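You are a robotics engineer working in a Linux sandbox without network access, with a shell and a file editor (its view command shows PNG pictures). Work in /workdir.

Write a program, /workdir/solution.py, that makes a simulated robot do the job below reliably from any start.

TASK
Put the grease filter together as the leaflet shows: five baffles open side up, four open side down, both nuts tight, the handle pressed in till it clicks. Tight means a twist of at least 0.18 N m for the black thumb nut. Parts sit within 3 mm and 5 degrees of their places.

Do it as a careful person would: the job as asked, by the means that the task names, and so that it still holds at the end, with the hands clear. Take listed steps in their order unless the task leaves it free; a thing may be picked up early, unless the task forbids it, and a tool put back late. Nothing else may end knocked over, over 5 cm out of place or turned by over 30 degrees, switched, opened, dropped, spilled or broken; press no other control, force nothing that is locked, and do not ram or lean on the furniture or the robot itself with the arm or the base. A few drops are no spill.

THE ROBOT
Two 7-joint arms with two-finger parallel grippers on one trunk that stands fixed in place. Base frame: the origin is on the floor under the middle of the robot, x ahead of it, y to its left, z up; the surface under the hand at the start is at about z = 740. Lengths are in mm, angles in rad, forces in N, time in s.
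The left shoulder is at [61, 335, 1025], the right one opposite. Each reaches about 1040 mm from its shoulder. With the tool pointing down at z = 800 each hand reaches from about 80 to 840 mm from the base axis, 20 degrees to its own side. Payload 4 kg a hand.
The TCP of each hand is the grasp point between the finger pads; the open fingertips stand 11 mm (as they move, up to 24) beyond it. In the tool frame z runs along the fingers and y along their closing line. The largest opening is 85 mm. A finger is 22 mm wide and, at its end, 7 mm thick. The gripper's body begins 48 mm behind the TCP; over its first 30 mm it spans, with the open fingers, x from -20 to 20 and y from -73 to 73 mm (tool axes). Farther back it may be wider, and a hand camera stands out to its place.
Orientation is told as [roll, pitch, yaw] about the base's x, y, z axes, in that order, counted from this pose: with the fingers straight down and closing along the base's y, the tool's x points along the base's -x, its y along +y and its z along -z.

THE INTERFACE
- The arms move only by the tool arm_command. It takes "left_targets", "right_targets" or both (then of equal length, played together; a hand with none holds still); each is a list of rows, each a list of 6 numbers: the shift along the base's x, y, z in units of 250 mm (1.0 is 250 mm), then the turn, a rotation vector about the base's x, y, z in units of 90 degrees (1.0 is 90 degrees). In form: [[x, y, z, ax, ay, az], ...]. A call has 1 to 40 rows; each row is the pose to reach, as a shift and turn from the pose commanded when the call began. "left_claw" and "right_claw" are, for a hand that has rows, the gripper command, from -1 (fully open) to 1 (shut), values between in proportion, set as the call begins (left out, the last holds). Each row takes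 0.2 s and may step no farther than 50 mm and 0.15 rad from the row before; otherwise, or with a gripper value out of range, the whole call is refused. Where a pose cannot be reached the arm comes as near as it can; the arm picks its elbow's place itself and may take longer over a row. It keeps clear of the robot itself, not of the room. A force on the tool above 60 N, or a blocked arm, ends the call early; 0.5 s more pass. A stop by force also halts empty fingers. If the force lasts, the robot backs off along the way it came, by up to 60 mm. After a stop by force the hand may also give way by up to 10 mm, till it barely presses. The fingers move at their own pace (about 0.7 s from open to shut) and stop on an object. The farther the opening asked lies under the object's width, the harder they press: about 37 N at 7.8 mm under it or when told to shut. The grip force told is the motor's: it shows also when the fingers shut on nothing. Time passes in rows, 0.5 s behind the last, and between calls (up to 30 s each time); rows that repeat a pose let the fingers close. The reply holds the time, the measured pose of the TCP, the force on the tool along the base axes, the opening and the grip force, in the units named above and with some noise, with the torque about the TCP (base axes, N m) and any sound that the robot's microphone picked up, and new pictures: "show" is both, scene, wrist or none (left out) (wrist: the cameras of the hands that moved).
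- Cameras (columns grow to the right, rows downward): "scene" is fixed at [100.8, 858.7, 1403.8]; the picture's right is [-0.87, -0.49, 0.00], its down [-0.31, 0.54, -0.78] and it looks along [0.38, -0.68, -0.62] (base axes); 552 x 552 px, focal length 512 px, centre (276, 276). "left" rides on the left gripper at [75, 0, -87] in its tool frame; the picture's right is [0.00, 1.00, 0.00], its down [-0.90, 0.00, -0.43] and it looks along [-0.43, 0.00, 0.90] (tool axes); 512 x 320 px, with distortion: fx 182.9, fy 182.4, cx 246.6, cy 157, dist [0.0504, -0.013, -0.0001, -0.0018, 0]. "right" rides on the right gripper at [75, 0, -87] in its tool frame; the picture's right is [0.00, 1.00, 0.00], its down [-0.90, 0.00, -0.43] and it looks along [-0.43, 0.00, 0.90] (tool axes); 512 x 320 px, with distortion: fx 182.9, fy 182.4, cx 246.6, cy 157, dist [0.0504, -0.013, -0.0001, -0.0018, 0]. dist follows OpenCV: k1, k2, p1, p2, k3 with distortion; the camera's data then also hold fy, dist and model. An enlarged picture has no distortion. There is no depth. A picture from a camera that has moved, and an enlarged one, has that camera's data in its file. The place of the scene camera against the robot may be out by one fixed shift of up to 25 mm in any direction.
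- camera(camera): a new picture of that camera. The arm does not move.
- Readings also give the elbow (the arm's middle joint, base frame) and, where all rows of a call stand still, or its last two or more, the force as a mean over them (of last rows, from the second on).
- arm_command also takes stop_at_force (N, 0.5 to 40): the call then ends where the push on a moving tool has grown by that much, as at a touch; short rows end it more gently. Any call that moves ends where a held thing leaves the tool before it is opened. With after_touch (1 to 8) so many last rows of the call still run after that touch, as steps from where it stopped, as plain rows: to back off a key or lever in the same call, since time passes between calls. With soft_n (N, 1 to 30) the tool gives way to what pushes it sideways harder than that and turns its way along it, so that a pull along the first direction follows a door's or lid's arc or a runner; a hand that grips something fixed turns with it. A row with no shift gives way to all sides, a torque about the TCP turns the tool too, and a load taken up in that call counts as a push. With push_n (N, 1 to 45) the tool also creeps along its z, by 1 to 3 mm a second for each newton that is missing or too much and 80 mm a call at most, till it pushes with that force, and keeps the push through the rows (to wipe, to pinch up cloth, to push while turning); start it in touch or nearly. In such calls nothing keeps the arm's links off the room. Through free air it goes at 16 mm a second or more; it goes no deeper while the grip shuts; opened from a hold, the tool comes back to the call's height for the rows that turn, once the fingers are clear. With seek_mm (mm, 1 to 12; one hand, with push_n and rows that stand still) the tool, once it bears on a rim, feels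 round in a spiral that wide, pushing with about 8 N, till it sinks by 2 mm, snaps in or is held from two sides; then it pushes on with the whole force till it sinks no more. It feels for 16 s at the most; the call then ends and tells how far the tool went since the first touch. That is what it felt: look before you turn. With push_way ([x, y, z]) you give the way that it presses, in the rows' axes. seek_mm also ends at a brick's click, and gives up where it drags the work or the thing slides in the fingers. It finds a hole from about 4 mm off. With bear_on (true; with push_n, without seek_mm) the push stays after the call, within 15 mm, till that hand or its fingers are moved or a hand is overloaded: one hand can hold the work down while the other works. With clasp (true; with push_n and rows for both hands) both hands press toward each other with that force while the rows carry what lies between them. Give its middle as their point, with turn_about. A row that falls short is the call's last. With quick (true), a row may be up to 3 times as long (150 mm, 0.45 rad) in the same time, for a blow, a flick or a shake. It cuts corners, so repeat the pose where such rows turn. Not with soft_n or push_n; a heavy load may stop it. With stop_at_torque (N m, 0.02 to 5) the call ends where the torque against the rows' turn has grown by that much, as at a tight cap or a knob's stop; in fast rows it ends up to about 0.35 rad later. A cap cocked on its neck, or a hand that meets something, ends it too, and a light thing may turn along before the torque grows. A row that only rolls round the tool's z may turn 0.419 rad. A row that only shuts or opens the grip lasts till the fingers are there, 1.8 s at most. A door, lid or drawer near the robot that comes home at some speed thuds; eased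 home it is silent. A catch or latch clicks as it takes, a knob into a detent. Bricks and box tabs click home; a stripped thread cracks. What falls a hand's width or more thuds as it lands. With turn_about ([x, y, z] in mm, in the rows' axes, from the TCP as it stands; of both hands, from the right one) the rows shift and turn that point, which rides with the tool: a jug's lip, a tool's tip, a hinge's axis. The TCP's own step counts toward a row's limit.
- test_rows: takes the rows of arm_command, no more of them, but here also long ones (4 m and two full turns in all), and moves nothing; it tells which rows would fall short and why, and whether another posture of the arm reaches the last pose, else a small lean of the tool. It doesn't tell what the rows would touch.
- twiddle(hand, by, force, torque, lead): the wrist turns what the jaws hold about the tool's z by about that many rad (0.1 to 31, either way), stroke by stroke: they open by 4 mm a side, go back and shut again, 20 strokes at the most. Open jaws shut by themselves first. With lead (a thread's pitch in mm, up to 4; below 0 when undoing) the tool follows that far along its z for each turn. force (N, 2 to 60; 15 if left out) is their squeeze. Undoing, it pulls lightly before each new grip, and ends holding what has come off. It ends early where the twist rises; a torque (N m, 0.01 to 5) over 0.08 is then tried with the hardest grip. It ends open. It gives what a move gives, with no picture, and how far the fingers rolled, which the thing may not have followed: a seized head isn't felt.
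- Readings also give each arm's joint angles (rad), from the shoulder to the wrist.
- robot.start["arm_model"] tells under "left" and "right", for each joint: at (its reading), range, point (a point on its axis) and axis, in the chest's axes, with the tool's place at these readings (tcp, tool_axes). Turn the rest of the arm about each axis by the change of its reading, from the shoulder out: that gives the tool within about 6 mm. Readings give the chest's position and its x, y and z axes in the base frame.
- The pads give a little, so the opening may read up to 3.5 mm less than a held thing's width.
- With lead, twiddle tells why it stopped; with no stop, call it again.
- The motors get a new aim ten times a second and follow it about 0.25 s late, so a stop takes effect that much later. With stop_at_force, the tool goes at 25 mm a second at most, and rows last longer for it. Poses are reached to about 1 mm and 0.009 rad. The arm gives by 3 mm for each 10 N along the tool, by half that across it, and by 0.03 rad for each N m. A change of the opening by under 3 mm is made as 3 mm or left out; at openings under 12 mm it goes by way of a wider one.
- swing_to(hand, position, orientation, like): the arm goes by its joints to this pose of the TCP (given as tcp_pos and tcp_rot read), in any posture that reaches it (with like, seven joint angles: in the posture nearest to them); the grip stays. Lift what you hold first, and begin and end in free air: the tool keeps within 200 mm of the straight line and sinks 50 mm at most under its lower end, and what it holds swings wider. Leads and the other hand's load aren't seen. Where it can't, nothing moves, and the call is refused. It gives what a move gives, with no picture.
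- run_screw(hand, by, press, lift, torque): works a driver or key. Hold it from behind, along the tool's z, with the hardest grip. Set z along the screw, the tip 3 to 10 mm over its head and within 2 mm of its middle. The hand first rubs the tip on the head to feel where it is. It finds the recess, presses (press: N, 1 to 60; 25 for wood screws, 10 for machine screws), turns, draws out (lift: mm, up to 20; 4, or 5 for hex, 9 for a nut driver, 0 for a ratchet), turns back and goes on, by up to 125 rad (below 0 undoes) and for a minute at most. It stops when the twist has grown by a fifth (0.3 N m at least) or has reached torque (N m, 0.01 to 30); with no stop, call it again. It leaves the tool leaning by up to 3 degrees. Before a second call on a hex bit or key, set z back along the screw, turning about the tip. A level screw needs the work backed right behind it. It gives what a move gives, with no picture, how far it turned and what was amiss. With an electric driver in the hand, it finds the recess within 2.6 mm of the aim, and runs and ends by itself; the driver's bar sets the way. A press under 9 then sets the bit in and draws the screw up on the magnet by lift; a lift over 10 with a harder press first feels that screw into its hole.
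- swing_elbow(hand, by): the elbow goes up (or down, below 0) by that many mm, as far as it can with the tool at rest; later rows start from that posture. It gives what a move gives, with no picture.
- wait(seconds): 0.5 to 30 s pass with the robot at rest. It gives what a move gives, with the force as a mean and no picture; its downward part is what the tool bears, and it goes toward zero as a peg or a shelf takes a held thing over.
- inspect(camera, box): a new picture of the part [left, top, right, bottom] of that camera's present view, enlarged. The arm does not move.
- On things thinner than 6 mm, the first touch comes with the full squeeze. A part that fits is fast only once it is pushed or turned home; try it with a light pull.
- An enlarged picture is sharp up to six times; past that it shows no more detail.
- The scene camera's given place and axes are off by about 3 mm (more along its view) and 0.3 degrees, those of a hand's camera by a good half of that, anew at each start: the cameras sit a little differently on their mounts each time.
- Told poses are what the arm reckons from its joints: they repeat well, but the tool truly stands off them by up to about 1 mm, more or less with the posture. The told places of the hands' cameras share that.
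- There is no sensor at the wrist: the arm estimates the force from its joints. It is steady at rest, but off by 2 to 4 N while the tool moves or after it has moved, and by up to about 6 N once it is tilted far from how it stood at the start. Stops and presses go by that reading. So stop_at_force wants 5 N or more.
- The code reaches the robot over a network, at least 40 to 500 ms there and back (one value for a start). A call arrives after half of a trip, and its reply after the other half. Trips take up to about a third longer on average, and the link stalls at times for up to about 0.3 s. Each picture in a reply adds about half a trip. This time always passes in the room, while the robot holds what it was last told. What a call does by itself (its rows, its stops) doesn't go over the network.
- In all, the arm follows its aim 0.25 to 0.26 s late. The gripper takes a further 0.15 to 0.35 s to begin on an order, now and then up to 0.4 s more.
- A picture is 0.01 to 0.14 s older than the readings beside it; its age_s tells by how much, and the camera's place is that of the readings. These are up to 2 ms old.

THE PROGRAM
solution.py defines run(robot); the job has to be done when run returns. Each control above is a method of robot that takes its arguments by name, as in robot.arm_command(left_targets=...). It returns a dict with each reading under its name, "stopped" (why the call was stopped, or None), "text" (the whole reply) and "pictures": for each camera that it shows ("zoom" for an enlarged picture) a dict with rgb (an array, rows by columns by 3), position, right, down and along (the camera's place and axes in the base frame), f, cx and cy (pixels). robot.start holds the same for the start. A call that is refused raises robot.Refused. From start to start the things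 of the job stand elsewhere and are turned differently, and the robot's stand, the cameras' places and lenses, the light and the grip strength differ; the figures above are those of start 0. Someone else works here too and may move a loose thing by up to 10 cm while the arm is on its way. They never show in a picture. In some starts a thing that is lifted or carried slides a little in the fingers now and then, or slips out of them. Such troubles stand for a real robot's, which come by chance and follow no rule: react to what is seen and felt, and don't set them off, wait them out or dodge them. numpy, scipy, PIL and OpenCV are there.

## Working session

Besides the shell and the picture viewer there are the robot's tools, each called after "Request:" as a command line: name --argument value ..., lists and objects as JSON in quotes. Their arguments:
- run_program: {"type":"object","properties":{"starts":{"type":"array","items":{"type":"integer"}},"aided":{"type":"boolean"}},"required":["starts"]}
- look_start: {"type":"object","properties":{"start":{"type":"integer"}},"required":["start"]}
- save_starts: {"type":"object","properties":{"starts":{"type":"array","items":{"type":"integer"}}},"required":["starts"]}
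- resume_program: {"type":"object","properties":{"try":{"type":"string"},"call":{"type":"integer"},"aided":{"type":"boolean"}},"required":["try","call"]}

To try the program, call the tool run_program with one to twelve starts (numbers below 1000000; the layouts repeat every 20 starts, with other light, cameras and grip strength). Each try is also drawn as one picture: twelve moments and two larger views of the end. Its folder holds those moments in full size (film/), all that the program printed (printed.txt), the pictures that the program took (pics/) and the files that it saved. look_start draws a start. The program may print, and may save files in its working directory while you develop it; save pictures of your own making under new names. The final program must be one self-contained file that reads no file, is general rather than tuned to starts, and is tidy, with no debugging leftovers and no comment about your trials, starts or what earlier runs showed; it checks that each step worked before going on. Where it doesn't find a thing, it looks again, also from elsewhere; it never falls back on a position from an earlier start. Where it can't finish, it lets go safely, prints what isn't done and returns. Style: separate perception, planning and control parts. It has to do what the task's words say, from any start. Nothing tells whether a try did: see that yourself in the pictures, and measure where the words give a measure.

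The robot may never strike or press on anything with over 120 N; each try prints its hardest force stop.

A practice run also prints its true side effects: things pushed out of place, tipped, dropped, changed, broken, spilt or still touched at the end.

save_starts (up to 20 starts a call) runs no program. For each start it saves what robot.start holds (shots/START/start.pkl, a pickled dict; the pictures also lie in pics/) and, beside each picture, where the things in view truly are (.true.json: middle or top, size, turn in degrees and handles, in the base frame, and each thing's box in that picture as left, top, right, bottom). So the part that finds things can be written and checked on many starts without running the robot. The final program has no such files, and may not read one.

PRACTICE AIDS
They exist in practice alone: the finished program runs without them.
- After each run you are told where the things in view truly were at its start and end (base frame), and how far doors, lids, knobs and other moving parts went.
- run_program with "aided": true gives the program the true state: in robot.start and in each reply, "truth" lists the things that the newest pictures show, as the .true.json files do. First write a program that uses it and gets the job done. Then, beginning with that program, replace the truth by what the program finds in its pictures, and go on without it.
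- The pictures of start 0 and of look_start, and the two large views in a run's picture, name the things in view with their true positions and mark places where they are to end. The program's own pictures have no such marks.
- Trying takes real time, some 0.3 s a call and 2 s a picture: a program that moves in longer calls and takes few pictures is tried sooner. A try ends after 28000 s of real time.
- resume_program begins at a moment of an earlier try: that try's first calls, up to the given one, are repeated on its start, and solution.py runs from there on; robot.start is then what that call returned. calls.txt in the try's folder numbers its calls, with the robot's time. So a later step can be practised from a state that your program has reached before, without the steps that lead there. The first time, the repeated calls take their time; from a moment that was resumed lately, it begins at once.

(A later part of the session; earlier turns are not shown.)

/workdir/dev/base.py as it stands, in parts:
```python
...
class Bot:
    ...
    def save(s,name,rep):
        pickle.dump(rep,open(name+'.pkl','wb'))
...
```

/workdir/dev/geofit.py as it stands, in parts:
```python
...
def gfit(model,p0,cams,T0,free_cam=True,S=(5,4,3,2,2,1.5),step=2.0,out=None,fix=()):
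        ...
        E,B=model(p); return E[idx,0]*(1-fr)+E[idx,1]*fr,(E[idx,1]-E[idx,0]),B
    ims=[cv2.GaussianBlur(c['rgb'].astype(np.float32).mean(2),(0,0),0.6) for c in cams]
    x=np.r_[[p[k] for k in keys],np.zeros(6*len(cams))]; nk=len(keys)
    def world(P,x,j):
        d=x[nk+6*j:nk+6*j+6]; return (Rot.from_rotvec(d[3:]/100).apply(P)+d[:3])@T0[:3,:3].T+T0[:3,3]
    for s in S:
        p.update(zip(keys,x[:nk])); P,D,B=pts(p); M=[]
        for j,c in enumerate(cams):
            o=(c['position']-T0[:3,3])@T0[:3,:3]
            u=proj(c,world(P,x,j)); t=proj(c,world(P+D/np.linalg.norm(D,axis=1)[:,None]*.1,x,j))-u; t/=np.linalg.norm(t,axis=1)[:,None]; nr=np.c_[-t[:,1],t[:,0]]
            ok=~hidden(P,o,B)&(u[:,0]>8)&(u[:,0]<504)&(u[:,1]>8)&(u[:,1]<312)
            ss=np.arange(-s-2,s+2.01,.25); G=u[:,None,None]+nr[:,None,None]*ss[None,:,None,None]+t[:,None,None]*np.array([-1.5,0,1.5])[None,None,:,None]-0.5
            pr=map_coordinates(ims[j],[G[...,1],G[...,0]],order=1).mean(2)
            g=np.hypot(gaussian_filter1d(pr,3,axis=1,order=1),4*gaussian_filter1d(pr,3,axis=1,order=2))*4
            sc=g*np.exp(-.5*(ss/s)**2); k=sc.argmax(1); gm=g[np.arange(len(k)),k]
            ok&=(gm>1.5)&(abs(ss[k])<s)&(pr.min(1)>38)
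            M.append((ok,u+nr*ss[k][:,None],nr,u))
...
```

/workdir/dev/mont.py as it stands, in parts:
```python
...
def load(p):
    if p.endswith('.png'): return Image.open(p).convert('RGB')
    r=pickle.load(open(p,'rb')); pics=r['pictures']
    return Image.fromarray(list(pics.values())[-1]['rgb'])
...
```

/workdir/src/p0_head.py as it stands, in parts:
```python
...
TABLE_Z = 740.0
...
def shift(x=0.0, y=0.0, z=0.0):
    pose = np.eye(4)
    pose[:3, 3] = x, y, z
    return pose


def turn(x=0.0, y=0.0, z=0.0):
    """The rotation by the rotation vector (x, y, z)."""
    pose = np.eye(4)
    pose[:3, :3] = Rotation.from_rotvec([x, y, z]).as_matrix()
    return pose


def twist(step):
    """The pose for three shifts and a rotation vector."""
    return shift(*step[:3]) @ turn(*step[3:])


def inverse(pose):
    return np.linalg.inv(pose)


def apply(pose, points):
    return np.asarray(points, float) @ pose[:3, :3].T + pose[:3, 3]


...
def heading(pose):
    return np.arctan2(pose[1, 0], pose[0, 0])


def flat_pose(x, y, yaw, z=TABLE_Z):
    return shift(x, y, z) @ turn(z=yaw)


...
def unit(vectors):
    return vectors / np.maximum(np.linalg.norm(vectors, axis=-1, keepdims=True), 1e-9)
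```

```bash
cd /workdir; cat > src/p1_models.py <<'EOF'

# ======================================================================================
# Part models: visible edges, and boxes that hide what lies behind them
# ======================================================================================

def box(x0, x1, y0, y1, z0, z1):
    return np.sort([[x0, y0, z0], [x1, y1, z1]], axis=0).astype(float)


def box_edges(corners):
    bits = [(i, j, k) for i in (0, 1) for j in (0, 1) for k in (0, 1)]
    at = {b: corners[list(b), [0, 1, 2]] for b in bits}
    return [(at[a], at[b]) for a in bits for b in bits
            if a < b and sum(p != q for p, q in zip(a, b)) == 1]


def chain(*points):
    return list(zip(points[:-1], points[1:]))


def ring(x, y, z, radius, sides=16):
    angles = np.linspace(0, 2 * np.pi, sides + 1)
    return chain(*[(x + radius * np.cos(a), y + radius * np.sin(a), z) for a in angles])


def disc_boxes(x, y, z0, z1, radius):
    """Boxes that fill most of an upright cylinder."""
    return [box(x - radius * np.cos(a), x + radius * np.cos(a),
                y - radius * np.sin(a), y + radius * np.sin(a), z0, z1)
            for a in np.linspace(0.15, np.pi / 2 - 0.15, 7)]


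class Shape:
    """A part's model, with its origin under its middle and its length along x."""

    def __init__(self, name, lines, boxes, spacing=3.0, period=np.pi, tone=None):
        self.name, self.spacing, self.period, self.tone = name, spacing, period, tone
        self.lines, self.boxes = np.array(lines, float), np.array(boxes, float)
        self.bounds = np.array([self.boxes[:, 0].min(0), self.boxes[:, 1].max(0)])
        points, tangents = [np.zeros((0, 3))], [np.zeros((0, 3))]
        for a, b in self.lines:
            count = max(1, round(np.linalg.norm(b - a) / spacing))
            points.append(a + np.outer((np.arange(count) + 0.5) / count, b - a))
            tangents.append(np.tile(unit(b - a), (count, 1)))
        self.points, self.tangents = np.vstack(points), np.vstack(tangents)

    def moved(self, name, pose, period=None):
        """The same part after a shift and quarter turns."""
        return Shape(name, apply(pose, self.lines), np.sort(apply(pose, self.boxes), axis=1),
                     self.spacing, period or self.period, self.tone)

    def hides(self, points, eye):
        """Which of the points it hides from the eye; all are given in its own axes."""
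        way = eye - points
        way[np.abs(way) < 1e-9] = 1e-9
        near = (self.boxes[:, 0] + 0.25 - points[:, None]) / way[:, None]
        far = (self.boxes[:, 1] - 0.25 - points[:, None]) / way[:, None]
        enter, leave = np.minimum(near, far).max(2), np.maximum(near, far).min(2)
        return ((enter < leave) & (leave > 0) & (enter < 1)).any(1)


RIB_PITCH, LEDGE_TOP, POST_TOP, SIDE_TOP, WALL_TOP = 25.0, 3.0, 28.6, 31.2, 38.2
STUD_X, STUD_TOP = 127.0, 56.0
PEG_X, PEG_LENGTH = 36.0, 9.0
BAR_HEIGHT, BLOCK_HEIGHT, NUT_HEIGHT = 12.0, 14.0, 15.0


def frame_shape():
    lines, boxes = [], []
    for s in (1, -1):
        walls = [box(-120.5, 120.5, s * 96.6, s * 107.8, 0, WALL_TOP),
                 box(s * 120.5, s * 133.8, -107.8, 107.8, 0, SIDE_TOP)]
        posts = [box(k * RIB_PITCH - 4.7, k * RIB_PITCH + 4.7, s * 76.4, s * 88.6,
                     LEDGE_TOP, POST_TOP) for k in (-3, -1, 1, 3)]
        for solid in walls + posts:
            lines += [(a, b) for a, b in box_edges(solid) if max(a[2], b[2]) > LEDGE_TOP]
        lines += [((-120.5, s * 76.5, LEDGE_TOP), (120.5, s * 76.5, LEDGE_TOP)),
                  ((-133.8, s * 107.8, 0), (133.8, s * 107.8, 0)),
                  ((s * 133.8, -107.8, 0), (s * 133.8, 107.8, 0)),
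                  ((s * 120.5, -76.5, 0), (s * 120.5, 76.5, 0))]
        boxes += walls + posts + [box(s * STUD_X - 3, s * STUD_X + 3, -3, 3, SIDE_TOP, STUD_TOP)]
        for x in np.arange(-4, 5) * RIB_PITCH:
            boxes.append(box(x - 2.3, x + 2.3, s * 89, s * 96.6, 0, 34))
            lines.append(((x, s * 89, WALL_TOP), (x, s * 96.6, WALL_TOP)))
    return Shape("frame", lines, boxes, spacing=4.0)


def baffle_shape():
    """A baffle with its open side up."""
    lines, boxes = [], [box(-87.5, 87.5, -18, 18, 0, 1.2)]
    for s in (1, -1):
        boxes += [box(-95, 95, s * 16.8, s * 18, 0, 18), box(-95, 95, s * 3.8, s * 18, 0, 1.2)]
        lines += [((-95, s * y, z), (95, s * y, z)) for y, z in ((17.7, 18), (17.8, 0), (16.8, 1.2))]
        for z in (0, 1.2):
            lines.append(((s * 87.5, -3.8, z), (s * 87.5, 3.8, z)))
            for t in (1, -1):
                lines += [((s * 95, t * 17, z), (s * 95, t * 5.2, z)),
                          ((s * 93.5, t * 3.8, z), (s * 87.5, t * 3.8, z))]
        lines += [((s * 95, t * 17.5, 1.2), (s * 95, t * 17.5, 18)) for t in (1, -1)]
    shape = Shape("baffle, open side up", lines, boxes, spacing=2.0)
    return thinned(shape)


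def thinned(shape):
    """Keeps few points on the long edges, so that ends and holes carry their weight."""
    lengthwise = (np.abs(shape.tangents[:, 0]) > 0.999) & (np.abs(shape.points[:, 1]) > 10)
    keep = ~lengthwise | (np.arange(len(lengthwise)) % 3 == 0)
    shape.points, shape.tangents = shape.points[keep], shape.tangents[keep]
    return shape


def slab_shape(name, length, width, height, holes, hole_radius, tone=None):
    x, y, r = length / 2 - 0.2, width / 2 - 0.2, 3.0
    lines = [line for hole in holes for line in ring(hole, 0, height, hole_radius, 12)]
    for z in (0, height):
        for s in (1, -1):
            lines += [((r - x, s * y, z), (x - r, s * y, z)), ((s * x, r - y, z), (s * x, y - r, z))]
    return Shape(name, lines, [box(-x, x, -y, y, 0, height)], spacing=2.0, tone=tone)


def nut_shape():
    lines = ring(0, 0, NUT_HEIGHT - 0.5, 13.8, 32) + ring(0, 0, 4.5, 13.8, 32) + ring(0, 0, NUT_HEIGHT, 3.3, 8)
    return Shape("nut", lines, disc_boxes(0, 0, 4.5, NUT_HEIGHT, 13.8), period=0, tone="black")


def handle_shape():
    """The upright handle; its origin lies between the soles of its legs."""
    boxes, lines = [box(-44, 44, -7, 7, 19, 31)], []
    outline = [(-43.6, 0.4), (-43.6, 30.6), (43.6, 30.6), (43.6, 0.4), (28.4, 0.4), (28.4, 19.4),
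               (-28.4, 19.4), (-28.4, 0.4), (-43.6, 0.4)]
    for s in (1, -1):
        lines += chain(*[(x, s * 6.6, z) for x, z in outline])
        boxes += [box(s * 28, s * 44, -7, 7, 0, 19),
                  box(s * PEG_X - 3, s * PEG_X + 3, -3, 3, -PEG_LENGTH, 0)]
    lines += [((x, -6.6, z), (x, 6.6, z)) for x, z in outline[:-1]]
    return Shape("handle, upright", lines, boxes, spacing=2.0, tone="black")


FRAME = frame_shape()
BAFFLE_UP = baffle_shape()
BAFFLE_DOWN = thinned(BAFFLE_UP.moved("baffle, open side down", shift(z=18) @ turn(x=np.pi)))
BAR = thinned(slab_shape("clamp bar", 272, 22, BAR_HEIGHT, (-STUD_X, -PEG_X, PEG_X, STUD_X), 3.7))
BLOCK = slab_shape("handle block", 104, 32, BLOCK_HEIGHT, (-PEG_X, PEG_X), 4.3, tone="tan")
NUT = nut_shape()
HANDLE = handle_shape()
HANDLE_LAID = shift(y=11, z=7) @ turn(x=np.pi / 2)
HANDLE_FLAT = HANDLE.moved("handle, lying", HANDLE_LAID, period=2 * np.pi)
HANDLE_IN_BLOCK = HANDLE.moved("handle, in its block", shift(z=BLOCK_HEIGHT))


def tip_reach(opening):
    """How far the fingertips stand beyond the TCP."""
    return np.interp(opening, [14, 28, 36, 46, 65, 85], [24.5, 24.0, 23.3, 21.9, 18.0, 11.0])


def gripper_shape(opening):
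    """The gripper in the tool's axes, a little oversize."""
    tip, half = tip_reach(opening), opening / 2
    boxes = [box(-40, 40, -48, 48, -110, -52)]
    for s in (1, -1):
        boxes += [box(-13, 13, s * (half - 1), s * (half + 14), tip - 45, tip + 1.5),
                  box(-15, 15, s * (half - 1), s * (half + 30), tip - 60, tip - 24),
                  box(-21, 21, s * min(half - 1, 14), s * (half + 42), -70, tip - 46),
                  box(-21, 21, s * 14, s * 85, -90, tip - 58)]
    return Shape("gripper", [], boxes)


@dataclass(eq=False)
class Thing:
    """A part at a pose, with how well the pictures bear that out (0 to 1)."""
    shape: Shape
    pose: np.ndarray
    support: float = 1.0

    @property
    def at(self):
        return self.pose[:3, 3]

    def hides(self, points, eye):
        local = inverse(self.pose)
        return self.shape.hides(apply(local, points), apply(local, eye))

    def outline(self, margin=0.0):
        """The corners of its footprint on the table."""
        corners = np.array([[x, y, z] for x in self.shape.bounds[:, 0] for y in self.shape.bounds[:, 1]
                            for z in self.shape.bounds[:, 2]])
        middle, size, angle = cv2.minAreaRect(apply(self.pose, corners)[:, :2].astype(np.float32))
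        return cv2.boxPoints((middle, (size[0] + 2 * margin, size[1] + 2 * margin), angle))

    def overlaps(self, other, margin=0.0):
        return cv2.intersectConvexConvex(self.outline(margin), other.outline())[0] > 0

EOF
cat > src/p2_percep.py <<'EOF'

# ======================================================================================
# Perception
# ======================================================================================

PROFILE_STEP = 0.5                      # px between samples across an edge
SAMPLE_STEPS = np.vstack([np.zeros(6), np.random.default_rng(0).uniform(-1, 1, (1500, 6))])


def sample(image, pixels, outside=0.0):
    """The image's values at (..., 2) pixel places."""
    flat = (pixels.reshape(len(pixels), -1, 2) - 0.5).astype(np.float32)
    values = cv2.remap(image, flat[..., 0], flat[..., 1], cv2.INTER_LINEAR, borderValue=outside)
    return values.reshape(pixels.shape[:-1] + image.shape[2:])


def camera_pose(picture):
    pose = shift(*picture["position"])
    axes = np.column_stack([picture["right"], picture["down"], picture["along"]])
    pose[:3, :3] = Rotation.from_matrix(axes).as_matrix()
    return pose


class View:
    """An enlarged picture of a hand camera, with the tool's pose and the camera's mount."""

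    def __init__(self, picture, tool, mount, opening):
        self.rgb = np.asarray(picture["rgb"], np.float32)
        self.grey = self.rgb.mean(2)
        self.f, self.centre = picture["f"], np.array([picture["cx"], picture["cy"]])
        self.tool, self.mount = tool, mount
        self.gripper = Thing(gripper_shape(opening), tool)
        smooth = cv2.GaussianBlur(self.grey, (0, 0), 1.0)
        self.slope = np.dstack(np.gradient(smooth)[::-1])
        self.faint = max(0.9, 2.5 * np.percentile(np.linalg.norm(self.slope, axis=2), 35))

    @property
    def eye(self):
        return (self.tool @ self.mount)[:3, 3]

    def project(self, points):
        local = apply(inverse(self.tool @ self.mount), points)
        return self.f * local[..., :2] / np.maximum(local[..., 2:], 1.0) + self.centre

    def frames(self, pixels, margin=3):
        size = self.grey.shape[::-1]
        return ((pixels > margin) & (pixels < np.subtract(size, margin))).all(-1)


class Trace:
    """The edge strength (0 to 1) across each visible edge point of a thing, in one view."""

    def __init__(self, view, thing, blockers, slack):
        shape, pose = thing.shape, thing.pose
        points = apply(pose, shape.points)
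        seen = np.flatnonzero(view.frames(view.project(points)))
        for blocker in (view.gripper, thing, *blockers):
            seen = seen[~blocker.hides(points[seen], view.eye)]
        self.count = len(seen)
        if not self.count:
            return
        self.view, self.local = view, shape.points[seen]
        self.pixels = view.project(points[seen])
        along = unit(view.project(apply(pose, self.local + 0.1 * shape.tangents[seen])) - self.pixels)
        self.normals = along[:, ::-1] * [-1, 1]
        self.jacobian = np.column_stack([
            self.across(view.project(apply(pose @ twist(step), self.local))) / 1e-3
            for step in 1e-3 * np.eye(6)])
        self.span = float(np.percentile(np.abs(self.jacobian) @ slack, 90))
        half = int((min(self.span, 70) + 6) / PROFILE_STEP)
        self.offsets = np.arange(-half, half + 1) * PROFILE_STEP
        grid = (self.pixels[:, None, None] + self.normals[:, None, None] * self.offsets[:, None, None]
                + along[:, None, None] * np.linspace(-2, 2, 5)[:, None])
        grid = np.clip(grid, 0.5, np.subtract(view.grey.shape[::-1], 0.5))
        profile = sample(view.grey, grid).mean(2)
        sigma = 0.9 / PROFILE_STEP
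        step = gaussian_filter1d(profile, sigma, order=1)
        ridge = 0.8 * sigma * gaussian_filter1d(profile, sigma, order=2, truncate=6)
        self.energy = np.hypot(step, ridge) / PROFILE_STEP / view.faint
        self.strength = self.energy / (self.energy + 1.5)

    def across(self, pixels):
        return ((pixels - self.pixels) * self.normals).sum(1)

    def scores(self, steps):
        """The summed edge strength under the model after each of these small steps."""
        smooth = gaussian_filter1d(self.strength, max(0.3, 0.08 * self.span) / PROFILE_STEP)
        index = np.rint(steps @ self.jacobian.T / PROFILE_STEP).astype(int) + len(self.offsets) // 2
        return smooth[np.arange(self.count), np.clip(index, 0, len(self.offsets) - 1)].sum(1)

    def nearest_edges(self, within):
        """Each point's distance to the edge next to it (px), and that edge's strength."""
        energy, rows = self.energy, np.arange(self.count)
        peaks = np.zeros(energy.shape, bool)
        peaks[:, 1:-1] = (energy[:, 1:-1] >= energy[:, :-2]) & (energy[:, 1:-1] > energy[:, 2:])
        liking = peaks * self.strength * np.exp(-0.5 * (self.offsets / within) ** 2)
        best = np.clip(liking.argmax(1), 1, len(self.offsets) - 2)
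        before, at, after = (energy[rows, best + k] for k in (-1, 0, 1))
        fine = np.clip(0.5 * (after - before) / np.maximum(2 * at - before - after, 1e-6), -1, 1)
        return self.offsets[best] + fine * PROFILE_STEP, self.strength[rows, best] * peaks[rows, best]


def traces_of(thing, views, blockers, slack):
    traces = [Trace(view, thing, blockers, slack) for view in views]
    return [trace for trace in traces if trace.count >= 8]


def edge_support(thing, views, blockers=()):
    """How well a thing's edges lie on edges of the pictures."""
    hits = []
    for trace in traces_of(thing, views, blockers, np.zeros(6)):
        distance, strength = trace.nearest_edges(1.0)
        hits.append(np.clip(2 * strength, 0, 1) ** 2 * np.exp(-0.5 * (distance / 0.9) ** 2))
    return float(np.concatenate(hits).mean()) if sum(map(len, hits)) >= 20 else 0.0


def fit(thing, views, slack, blockers=()):
    """The thing at the pose, within its slack (in its own axes), that suits the views best."""
    slack = np.asarray(slack, float)
    thing = Thing(thing.shape, thing.pose.copy(), 0.0)
    for spread in (1.0, 0.4, 0.15):
        traces = traces_of(thing, views, blockers, slack * spread)
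        if not traces:
            return thing
        steps = SAMPLE_STEPS * slack * spread
        thing.pose = thing.pose @ twist(steps[np.argmax(sum(t.scores(steps) for t in traces))])
    for within in (1.5, 1.2, 1.0, 1.0):
        normal, right = 4 * np.eye(6), np.zeros(6)
        for trace in traces_of(thing, views, blockers, np.zeros(6)):
            distance, strength = trace.nearest_edges(within)
            weight = strength ** 2 / (1 + (distance / (0.6 * within)) ** 2) ** 2
            jacobian = trace.jacobian * slack
            normal += jacobian.T @ (jacobian * weight[:, None])
            right += jacobian.T @ (distance * weight)
        thing.pose = thing.pose @ twist(slack * np.linalg.solve(normal, right))
    thing.support = edge_support(thing, views, blockers)
    return thing


def on_table(reach, angle):
    """The slack of a thing that lies flat."""
    return np.array([reach, reach, 0, 0, 0, angle])


class TableMap:
    """The views laid flat on level planes over a stretch of the table."""

    CELL = 2.0

    def __init__(self, views, low, high):
        self.views, self.low = views, np.asarray(low, float)
        axes = [np.arange(a, b, self.CELL) for a, b in zip(low, high)]
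        self.grid = np.dstack(np.meshgrid(*axes))
        self.layers = {}

    def laid_flat(self, height):
        """For each view: the pixel over each cell at that height, and its weight."""
        points = np.dstack([self.grid, np.full(self.grid.shape[:2], TABLE_Z + height)])
        for view in self.views:
            pixels = view.project(points)
            steepness = -unit(points - view.eye)[..., 2]
            yield view, pixels, (view.frames(pixels) * steepness ** 4).astype(np.float32)

    def edge_layers(self, height):
        """Edge strength at that height, as cosine and sine of twice the edge's normal angle."""
        if height not in self.layers:
            total, weights = 0, 0.05
            for view, pixels, weight in self.laid_flat(height):
                slope = sample(view.slope, pixels) / view.faint
                gx, gy = ((slope * np.gradient(pixels, axis=axis)).sum(2) for axis in (1, 0))
                size = np.linalg.norm(slope, axis=2)
                double = (gx + 1j * gy) ** 2 / (gx ** 2 + gy ** 2 + 1e-9)
                total, weights = total + weight * double * size / (size + 2), weights + weight
            self.layers[height] = [(part / weights).astype(np.float32) for part in (total.real, total.imag)]
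        return self.layers[height]

    def tone_layer(self, tone, height):
        """How black or how tan each cell looks at that height."""
        if (tone, height) not in self.layers:
            total, weights = 0, 0.02
            for view, pixels, weight in self.laid_flat(height):
                total, weights = total + weight * sample(toned(view, tone), pixels), weights + weight
            self.layers[tone, height] = (total / weights).astype(np.float32)
        return self.layers[tone, height]

    def scores(self, shape, yaw):
        """How well the shape, seen from above and turned by yaw, matches at each cell."""
        half = int((np.abs(shape.bounds[:, :2]).max() * 1.35 + 10) / self.CELL)
        size = (2 * half + 1,) * 2
        if shape.tone:
            cells = np.dstack(np.meshgrid(*[np.arange(-half, half + 1) * self.CELL] * 2))
            points = apply(turn(z=-yaw), np.dstack([cells, np.zeros(size)]))[..., None, :2]
            inside = ((points > shape.boxes[:, 0, :2]) & (points < shape.boxes[:, 1, :2])).all(3).any(2)
            near, wide = (cv2.dilate(inside.astype(np.uint8), np.ones((k, k))) > 0 for k in (3, 9))
            rim = wide & ~near
            kernel = (inside / inside.sum() - rim / rim.sum()).astype(np.float32)
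            layer = self.tone_layer(shape.tone, round(shape.bounds[1, 2] - 3))
            return cv2.filter2D(layer, -1, kernel, borderType=cv2.BORDER_CONSTANT)
        level = np.abs(shape.tangents[:, 2]) < 0.1
        shown = level & ~shape.hides(shape.points, np.array([0, 0, 1e5])) & (shape.points[:, 2] > 0.5)
        points, tangents = (apply(turn(z=yaw), p[shown]) for p in (shape.points, shape.tangents))
        double = -(tangents[:, 0] + 1j * tangents[:, 1]) ** 2
        heights, total = np.rint(points[:, 2] / 3).astype(int) * 3, 0
        cells = np.rint(points[:, :2] / self.CELL).astype(int) + half
        for height in np.unique(heights):
            here = heights == height
            for layer, part in zip(self.edge_layers(height), (double.real, double.imag)):
                kernel = np.zeros(size, np.float32)
                np.add.at(kernel, (cells[here, 1], cells[here, 0]), part[here] / len(points))
                total = total + cv2.filter2D(layer, -1, kernel, borderType=cv2.BORDER_CONSTANT)
        return total

    def candidates(self, shape, count):
        """The places where the shape matches best, as things that are still to be fitted."""
        stride = 3.0 / np.abs(shape.bounds[:, :2]).max()
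        yaws = np.arange(0, max(shape.period, stride / 2), stride)
        best = np.full(self.grid.shape[:2], -np.inf, np.float32)
        best_yaw = np.zeros(best.shape)
        for yaw in yaws:
            scores = self.scores(shape, yaw)
            best_yaw[scores > best] = yaw
            best = np.maximum(best, scores)
        rows, columns = np.nonzero((best == maximum_filter(best, 9)) & (best > 0.05))
        order = np.argsort(-best[rows, columns])[:count]
        return [Thing(shape, flat_pose(*self.grid[r, c], best_yaw[r, c]), float(best[r, c]))
                for r, c in zip(rows[order], columns[order])]


def toned(view, tone):
    """How black or how tan (0 to 1) each pixel is, against the colour of the table."""
    bright = view.grey > np.percentile(view.grey, 55)
    relative = view.rgb / np.median(view.rgb[bright], axis=0)
    if tone == "black":
        return np.clip((0.46 - relative.max(2)) / 0.12, 0, 1).astype(np.float32)
    red, green, blue = np.moveaxis(relative, 2, 0)
    yellow = (np.minimum(red, 1.1 * green) - blue) / (red + 0.1)
    return (np.clip((yellow - 0.1) / 0.1, 0, 1) * (red > 0.5)).astype(np.float32)

EOF
cat > dev/off.py <<'EOF'
import sys,pickle,glob,json,time,numpy as np
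np.set_printoptions(precision=2,suppress=True,linewidth=160)
for f in sorted(glob.glob('/workdir/src/p*.py')): exec(compile(open(f).read(),f,'exec'))
from PIL import Image, ImageDraw
MOUNT=shift(75,0,-87); _a=np.radians(25.5)
MOUNT[:3,:3]=np.column_stack([[0,1,0],[-np.cos(_a),0,-np.sin(_a)],[-np.sin(_a),0,np.cos(_a)]])
def mkview(p,opening=85,mount=None): return View(p,camera_pose(p)@inverse(MOUNT),MOUNT if mount is None else mount,opening)
def survey_views(s):
    f=glob.glob(f'/workdir/runs/00[89]_start{s}/survey.pkl')[0]
    return [mkview(p) for h,r,p in pickle.load(open(f,'rb'))]
def truth(s):
    seen={}
    for f in glob.glob(f'/workdir/shots/{s}/pics/*.true.json'):
        for t in json.load(open(f))['things']: seen[(t['name'],tuple(t['centre']))]=t
    return list(seen.values())
def draw(view,things,blockers=(),k=1,gain=1.0):
    im=cv2.resize(np.clip(view.rgb*gain,0,255).astype(np.uint8),None,fx=k,fy=k,interpolation=cv2.INTER_CUBIC)
    for j,t in enumerate(things):
        tr=Trace(view,t,[b for b in blockers if b is not t],np.zeros(6))
        if tr.count:
            for u in tr.pixels*k: im[int(u[1]),int(u[0])]=[(255,0,0),(0,255,0),(0,128,255)][j%3]
    return Image.fromarray(im)
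def mont(ims,cols,out='/workdir/v/a.png'):
    w=max(i.size[0] for i in ims); h=max(i.size[1] for i in ims)
    M=Image.new('RGB',(w*cols,h*((len(ims)+cols-1)//cols)))
    for i,im in enumerate(ims): M.paste(im,((i%cols)*w,(i//cols)*h))
    M.save(out)
def mosaic(m,h=14):
    tot=0;W=1e-6
    for v,px,w in m.laid_flat(h): tot=tot+sample(v.rgb,px)*w[...,None]**3; W=W+w**3
    return (tot/W[...,None]).astype(np.uint8)
def desc(t): return '%s (%.1f %.1f %.1f) %.1f s=%.2f'%(t.shape.name,*t.at,np.degrees(heading(t.pose)),t.support)
EOF
cat > dev/t1.py <<'EOF'
exec(open('/workdir/dev/off.py').read())
for s in map(int,sys.argv[1:]):
    V=survey_views(s); t0=time.time(); m=TableMap(V,(120,-620),(940,760)); T=truth(s)
    print('start',s,[round(v.faint,1) for v in V])
    for sh,n in ((FRAME,2),(BAFFLE_UP,10),(BAFFLE_DOWN,8),(BAR,3),(NUT,4),(HANDLE_FLAT,2),(HANDLE_IN_BLOCK,2),(BLOCK,2)):
        C=m.candidates(sh,n); t1=time.time(); out=[]
        for c in C:
            f=fit(c,V,on_table(5,5/np.abs(sh.bounds[:,:2]).max()*(sh.period>0)))
            d=min(T,key=lambda t:np.hypot(*(f.at[:2]-t['centre'][:2]))); e=np.hypot(*(f.at[:2]-d['centre'][:2]))
            out.append('%.2f/%.2f%s'%(c.support,f.support,'[%s%d %.0f]'%(d['name'].split()[-1][:3],d['tilt'],e) if e<8 else ''))
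        print(' ',sh.name,'%.1fs %.1fs'%(t1-t0,time.time()-t1),*out); t0=time.time()
EOF
python3 dev/t1.py 3 8 12
```

```text
start 3 [np.float32(1.3), np.float32(1.0), np.float32(1.3), np.float32(1.5), np.float32(1.1), np.float32(1.0), np.float32(1.3), np.float32(1.1), np.float32(1.1), np.float32(1.6), np.float32(1.4), np.float32(0.9)]
  frame 8.3s 0.9s 0.51/0.70[fra0 1] 0.38/0.52
  baffle, open side up 4.5s 0.8s 0.51/0.64[baf0 1] 0.50/0.63[baf180 2] 0.49/0.62[baf0 2] 0.48/0.48 0.48/0.67[baf0 2] 0.47/0.42 0.45/0.44 0.45/0.65[baf180 1] 0.45/0.43 0.45/0.43
  baffle, open side down 1.8s 0.5s 0.70/0.93[baf180 1] 0.64/0.76[baf180 1] 0.61/0.89[baf180 1] 0.60/0.80[baf180 2] 0.41/0.63[baf0 1] 0.40/0.62[baf0 1] 0.40/0.52[baf0 3] 0.38/0.49[baf0 1]
  clamp bar 3.1s 0.2s 0.75/0.75[bar0 1] 0.43/0.47 0.39/0.51
  nut 0.4s 0.1s 0.64/0.38 0.63/0.39 0.62/0.85[nut0 2] 0.53/0.37
  handle, lying 1.5s 0.0s 0.50/0.00 0.48/0.00
  handle, in its block 0.9s 0.0s 0.56/0.00[han0 3] 0.51/0.00
  handle block 0.9s 0.1s 0.91/0.61 0.81/0.54
start 8 [np.float32(1.3), np.float32(1.0), np.float32(1.2), np.float32(1.3), np.float32(0.9), np.float32(0.9), np.float32(1.6), np.float32(1.3), np.float32(1.2), np.float32(1.4), np.float32(1.9), np.float32(1.1)]
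  frame 8.3s 0.9s 0.38/0.52[fra0 2] 0.33/0.44
  baffle, open side up 4.5s 0.8s 0.48/0.59[baf180 7] 0.48/0.73[baf0 2] 0.47/0.51 0.45/0.52[baf180 4] 0.45/0.56[baf0 2] 0.44/0.63[baf0 2] 0.44/0.72[baf0 2] 0.43/0.49 0.43/0.49 0.42/0.51[baf180 4]
  baffle, open side down 1.9s 0.5s 0.59/0.69[baf180 3] 0.56/0.66[baf180 3] 0.56/0.49[baf180 3] 0.50/0.52[baf180 2] 0.38/0.55[baf0 1] 0.36/0.56[baf0 1] 0.35/0.62[baf0 1] 0.34/0.50[baf0 1]
  clamp bar 3.0s 0.2s 0.59/0.68[bar0 3] 0.36/0.59[bar0 7] 0.35/0.45
  nut 0.4s 0.1s 0.84/0.47 0.62/0.49 0.56/0.37 0.55/0.74[nut0 3]
  handle, lying 1.5s 0.0s 0.52/0.00[han90 6] 0.52/0.00
  handle, in its block 0.9s 0.0s 0.50/0.00 0.49/0.00
  handle block 0.9s 0.1s 0.91/0.73[blo0 2] 0.91/0.61
start 12 [np.float32(1.2), np.float32(1.2), np.float32(1.3), np.float32(1.7), np.float32(1.3), np.float32(0.9), np.float32(1.3), np.float32(1.2), np.float32(1.2), np.float32(1.6), np.float32(1.2), np.float32(0.9)]
  frame 8.1s 0.9s 0.42/0.53[fra0 2] 0.34/0.44
  baffle, open side up 4.2s 0.7s 0.59/0.73[baf0 2] 0.58/0.72[baf0 2] 0.56/0.63[baf0 1] 0.54/0.47[baf180 4] 0.53/0.45[baf180 3] 0.49/0.48[baf180 3] 0.48/0.73[baf0 1] 0.47/0.75[baf0 1] 0.44/0.44 0.43/0.47
  baffle, open side down 1.7s 0.5s 0.68/0.90[baf180 3] 0.62/0.66[baf180 2] 0.61/0.70[baf180 3] 0.60/0.65[baf180 3] 0.45/0.64[baf0 1] 0.42/0.61[baf0 3] 0.39/0.62[baf0 1] 0.39/0.71[baf0 2]
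  clamp bar 2.9s 0.2s 0.80/0.75[bar0 2] 0.48/0.62[bar0 6] 0.48/0.65[bar0 6]
  nut 0.4s 0.1s 0.72/0.42 0.58/0.44 0.54/0.44 0.52/0.44
  handle, lying 1.5s 0.0s 0.64/0.00[han90 2] 0.46/0.00
  handle, in its block 0.9s 0.0s 0.50/0.00 0.49/0.00
  handle block 0.9s 0.1s 0.87/0.77[blo0 3] 0.20/0.33
```

```bash
cd /workdir; cat > dev/t2.py <<'EOF'
exec(open('/workdir/dev/off.py').read())
ims=[]
for s in map(int,sys.argv[1:]):
    V=survey_views(s); m=TableMap(V,(120,-620),(940,760))
    a=mosaic(m); ims.append(Image.fromarray(a))
    b=np.dstack([m.tone_layer('black',12),m.tone_layer('tan',11),np.hypot(*m.edge_layers(18))])
    ims.append(Image.fromarray((np.clip(b,0,1)*255).astype(np.uint8)))
mont(ims,4)
EOF
python3 dev/t2.py 8 12
```

```text
(no output)
```

View /workdir/v/a.png

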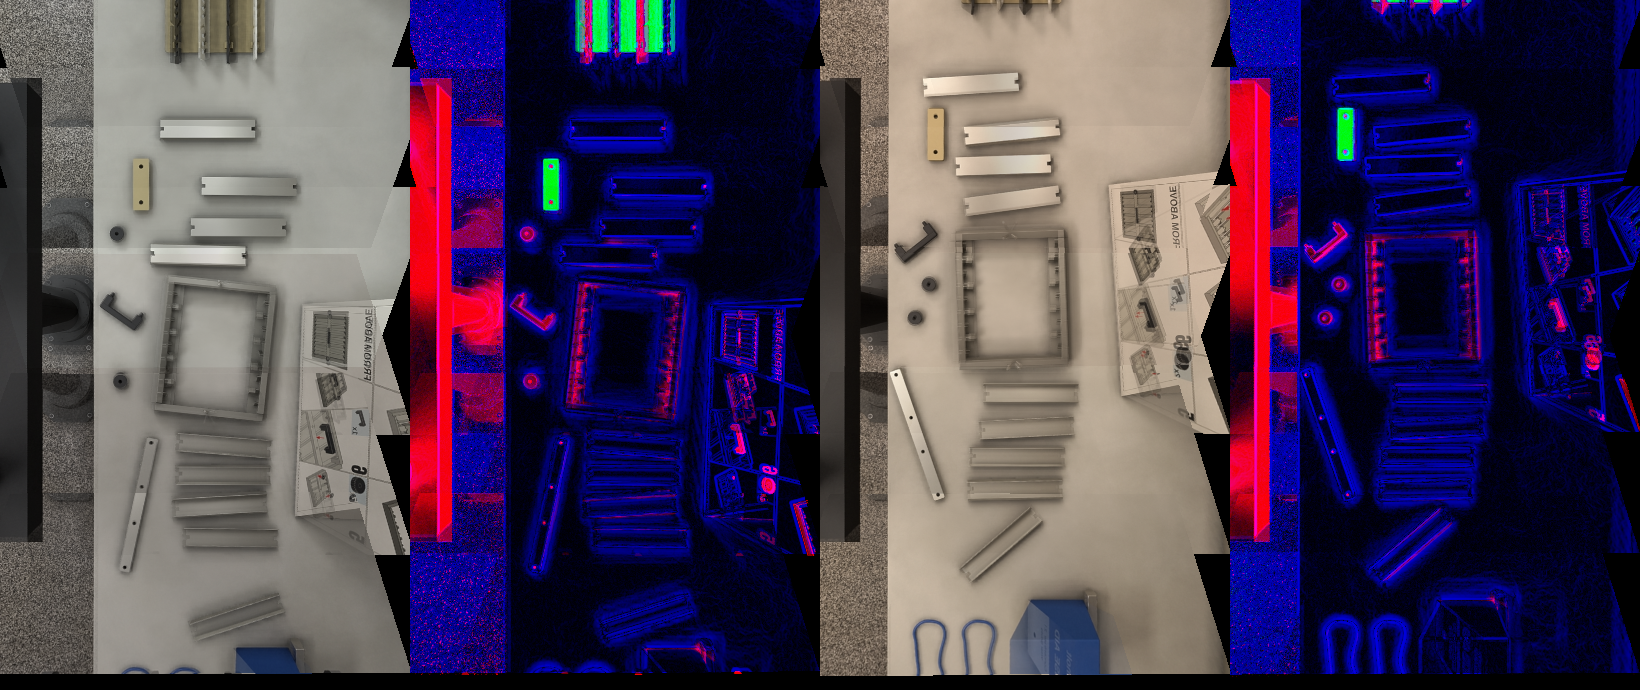

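```bash
cd /workdir; cat > dev/t3.py <<'EOF'
exec(open('/workdir/dev/off.py').read())
for s in range(20):
    V=survey_views(s); m=TableMap(V,(250,-300),(900,400))
    C=m.candidates(FRAME,2); f=fit(C[0],V,on_table(5,.04))
    st=apply(f.pose,[[127,0,0],[-127,0,0]])[:,:2]; lo=apply(f.pose,[[100,0,0],[-100,0,0]])[:,:2]; up=apply(f.pose,[[75,0,0],[-75,0,0]])[:,:2]
    D=lambda p,y:np.hypot(*(p-[61,y]).T)
    print(s,desc(f),'%.2f %.2f'%(C[0].support,C[1].support),'stud %.0f lowerL %.0f upperR %.0f upperL %.0f'%(np.minimum(D(st,335),D(st,-335)).max(),D(lo,335).max(),D(up,-335).max(),D(up,335).max()))
EOF
python3 dev/t3.py
```

```text
0 frame (488.7 -54.4 740.0) 176.7 s=0.56 0.42 0.29 stud 618 lowerL 659 upperR 574 upperL 638
1 frame (550.0 -21.7 740.0) 91.0 s=0.76 0.40 0.30 stud 538 lowerL 670 upperR 623 upperL 653
2 frame (571.6 54.9 740.0) 2.0 s=0.62 0.39 0.33 stud 695 lowerL 670 upperR 705 upperL 648
3 frame (518.5 69.4 740.0) 169.6 s=0.70 0.51 0.38 stud 650 lowerL 624 upperR 660 upperL 600
4 frame (663.9 115.3 740.0) 177.2 s=0.54 0.32 0.26 stud 764 lowerL 738 upperR 812 upperL 714
5 frame (578.9 -92.5 740.0) 175.5 s=0.70 0.45 0.36 stud 685 lowerL 756 upperR 638 upperL 734
6 frame (505.3 81.8 740.0) 91.7 s=0.73 0.51 0.37 stud 534 lowerL 570 upperR 661 upperL 554
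7 frame (558.6 29.4 740.0) 90.1 s=0.67 0.51 0.39 stud 551 lowerL 642 upperR 664 upperL 627
8 frame (547.8 76.9 740.0) 95.9 s=0.52 0.38 0.33 stud 576 lowerL 612 upperR 683 upperL 596
9 frame (483.7 22.2 740.0) 88.0 s=0.54 0.32 0.25 stud 477 lowerL 588 upperR 606 upperL 572
10 frame (664.7 54.5 740.0) 90.5 s=0.67 0.46 0.35 stud 659 lowerL 714 upperR 761 upperL 701
11 frame (527.6 -79.1 740.0) 79.8 s=0.77 0.28 0.22 stud 568 lowerL 681 upperR 582 upperL 666
12 frame (502.6 -26.8 740.0) 88.1 s=0.54 0.42 0.34 stud 504 lowerL 637 upperR 587 upperL 619
13 frame (540.3 121.3 740.0) 164.7 s=0.58 0.39 0.32 stud 651 lowerL 624 upperR 703 upperL 599
14 frame (649.5 33.8 740.0) 177.8 s=0.46 0.30 0.23 stud 778 lowerL 753 upperR 758 upperL 730
15 frame (424.9 110.3 740.0) 89.0 s=0.56 0.47 0.37 stud 482 lowerL 486 upperR 636 upperL 470
16 frame (609.4 -58.4 740.0) 87.1 s=0.60 0.33 0.24 stud 616 lowerL 734 upperR 655 upperL 718
17 frame (572.1 79.8 740.0) 91.7 s=0.61 0.44 0.30 stud 590 lowerL 625 upperR 706 upperL 610
18 frame (448.8 55.6 740.0) 1.5 s=0.64 0.41 0.34 stud 584 lowerL 561 upperR 607 upperL 540
19 frame (548.7 88.8 740.0) 85.5 s=0.62 0.38 0.28 stud 563 lowerL 591 upperR 702 upperL 579
```

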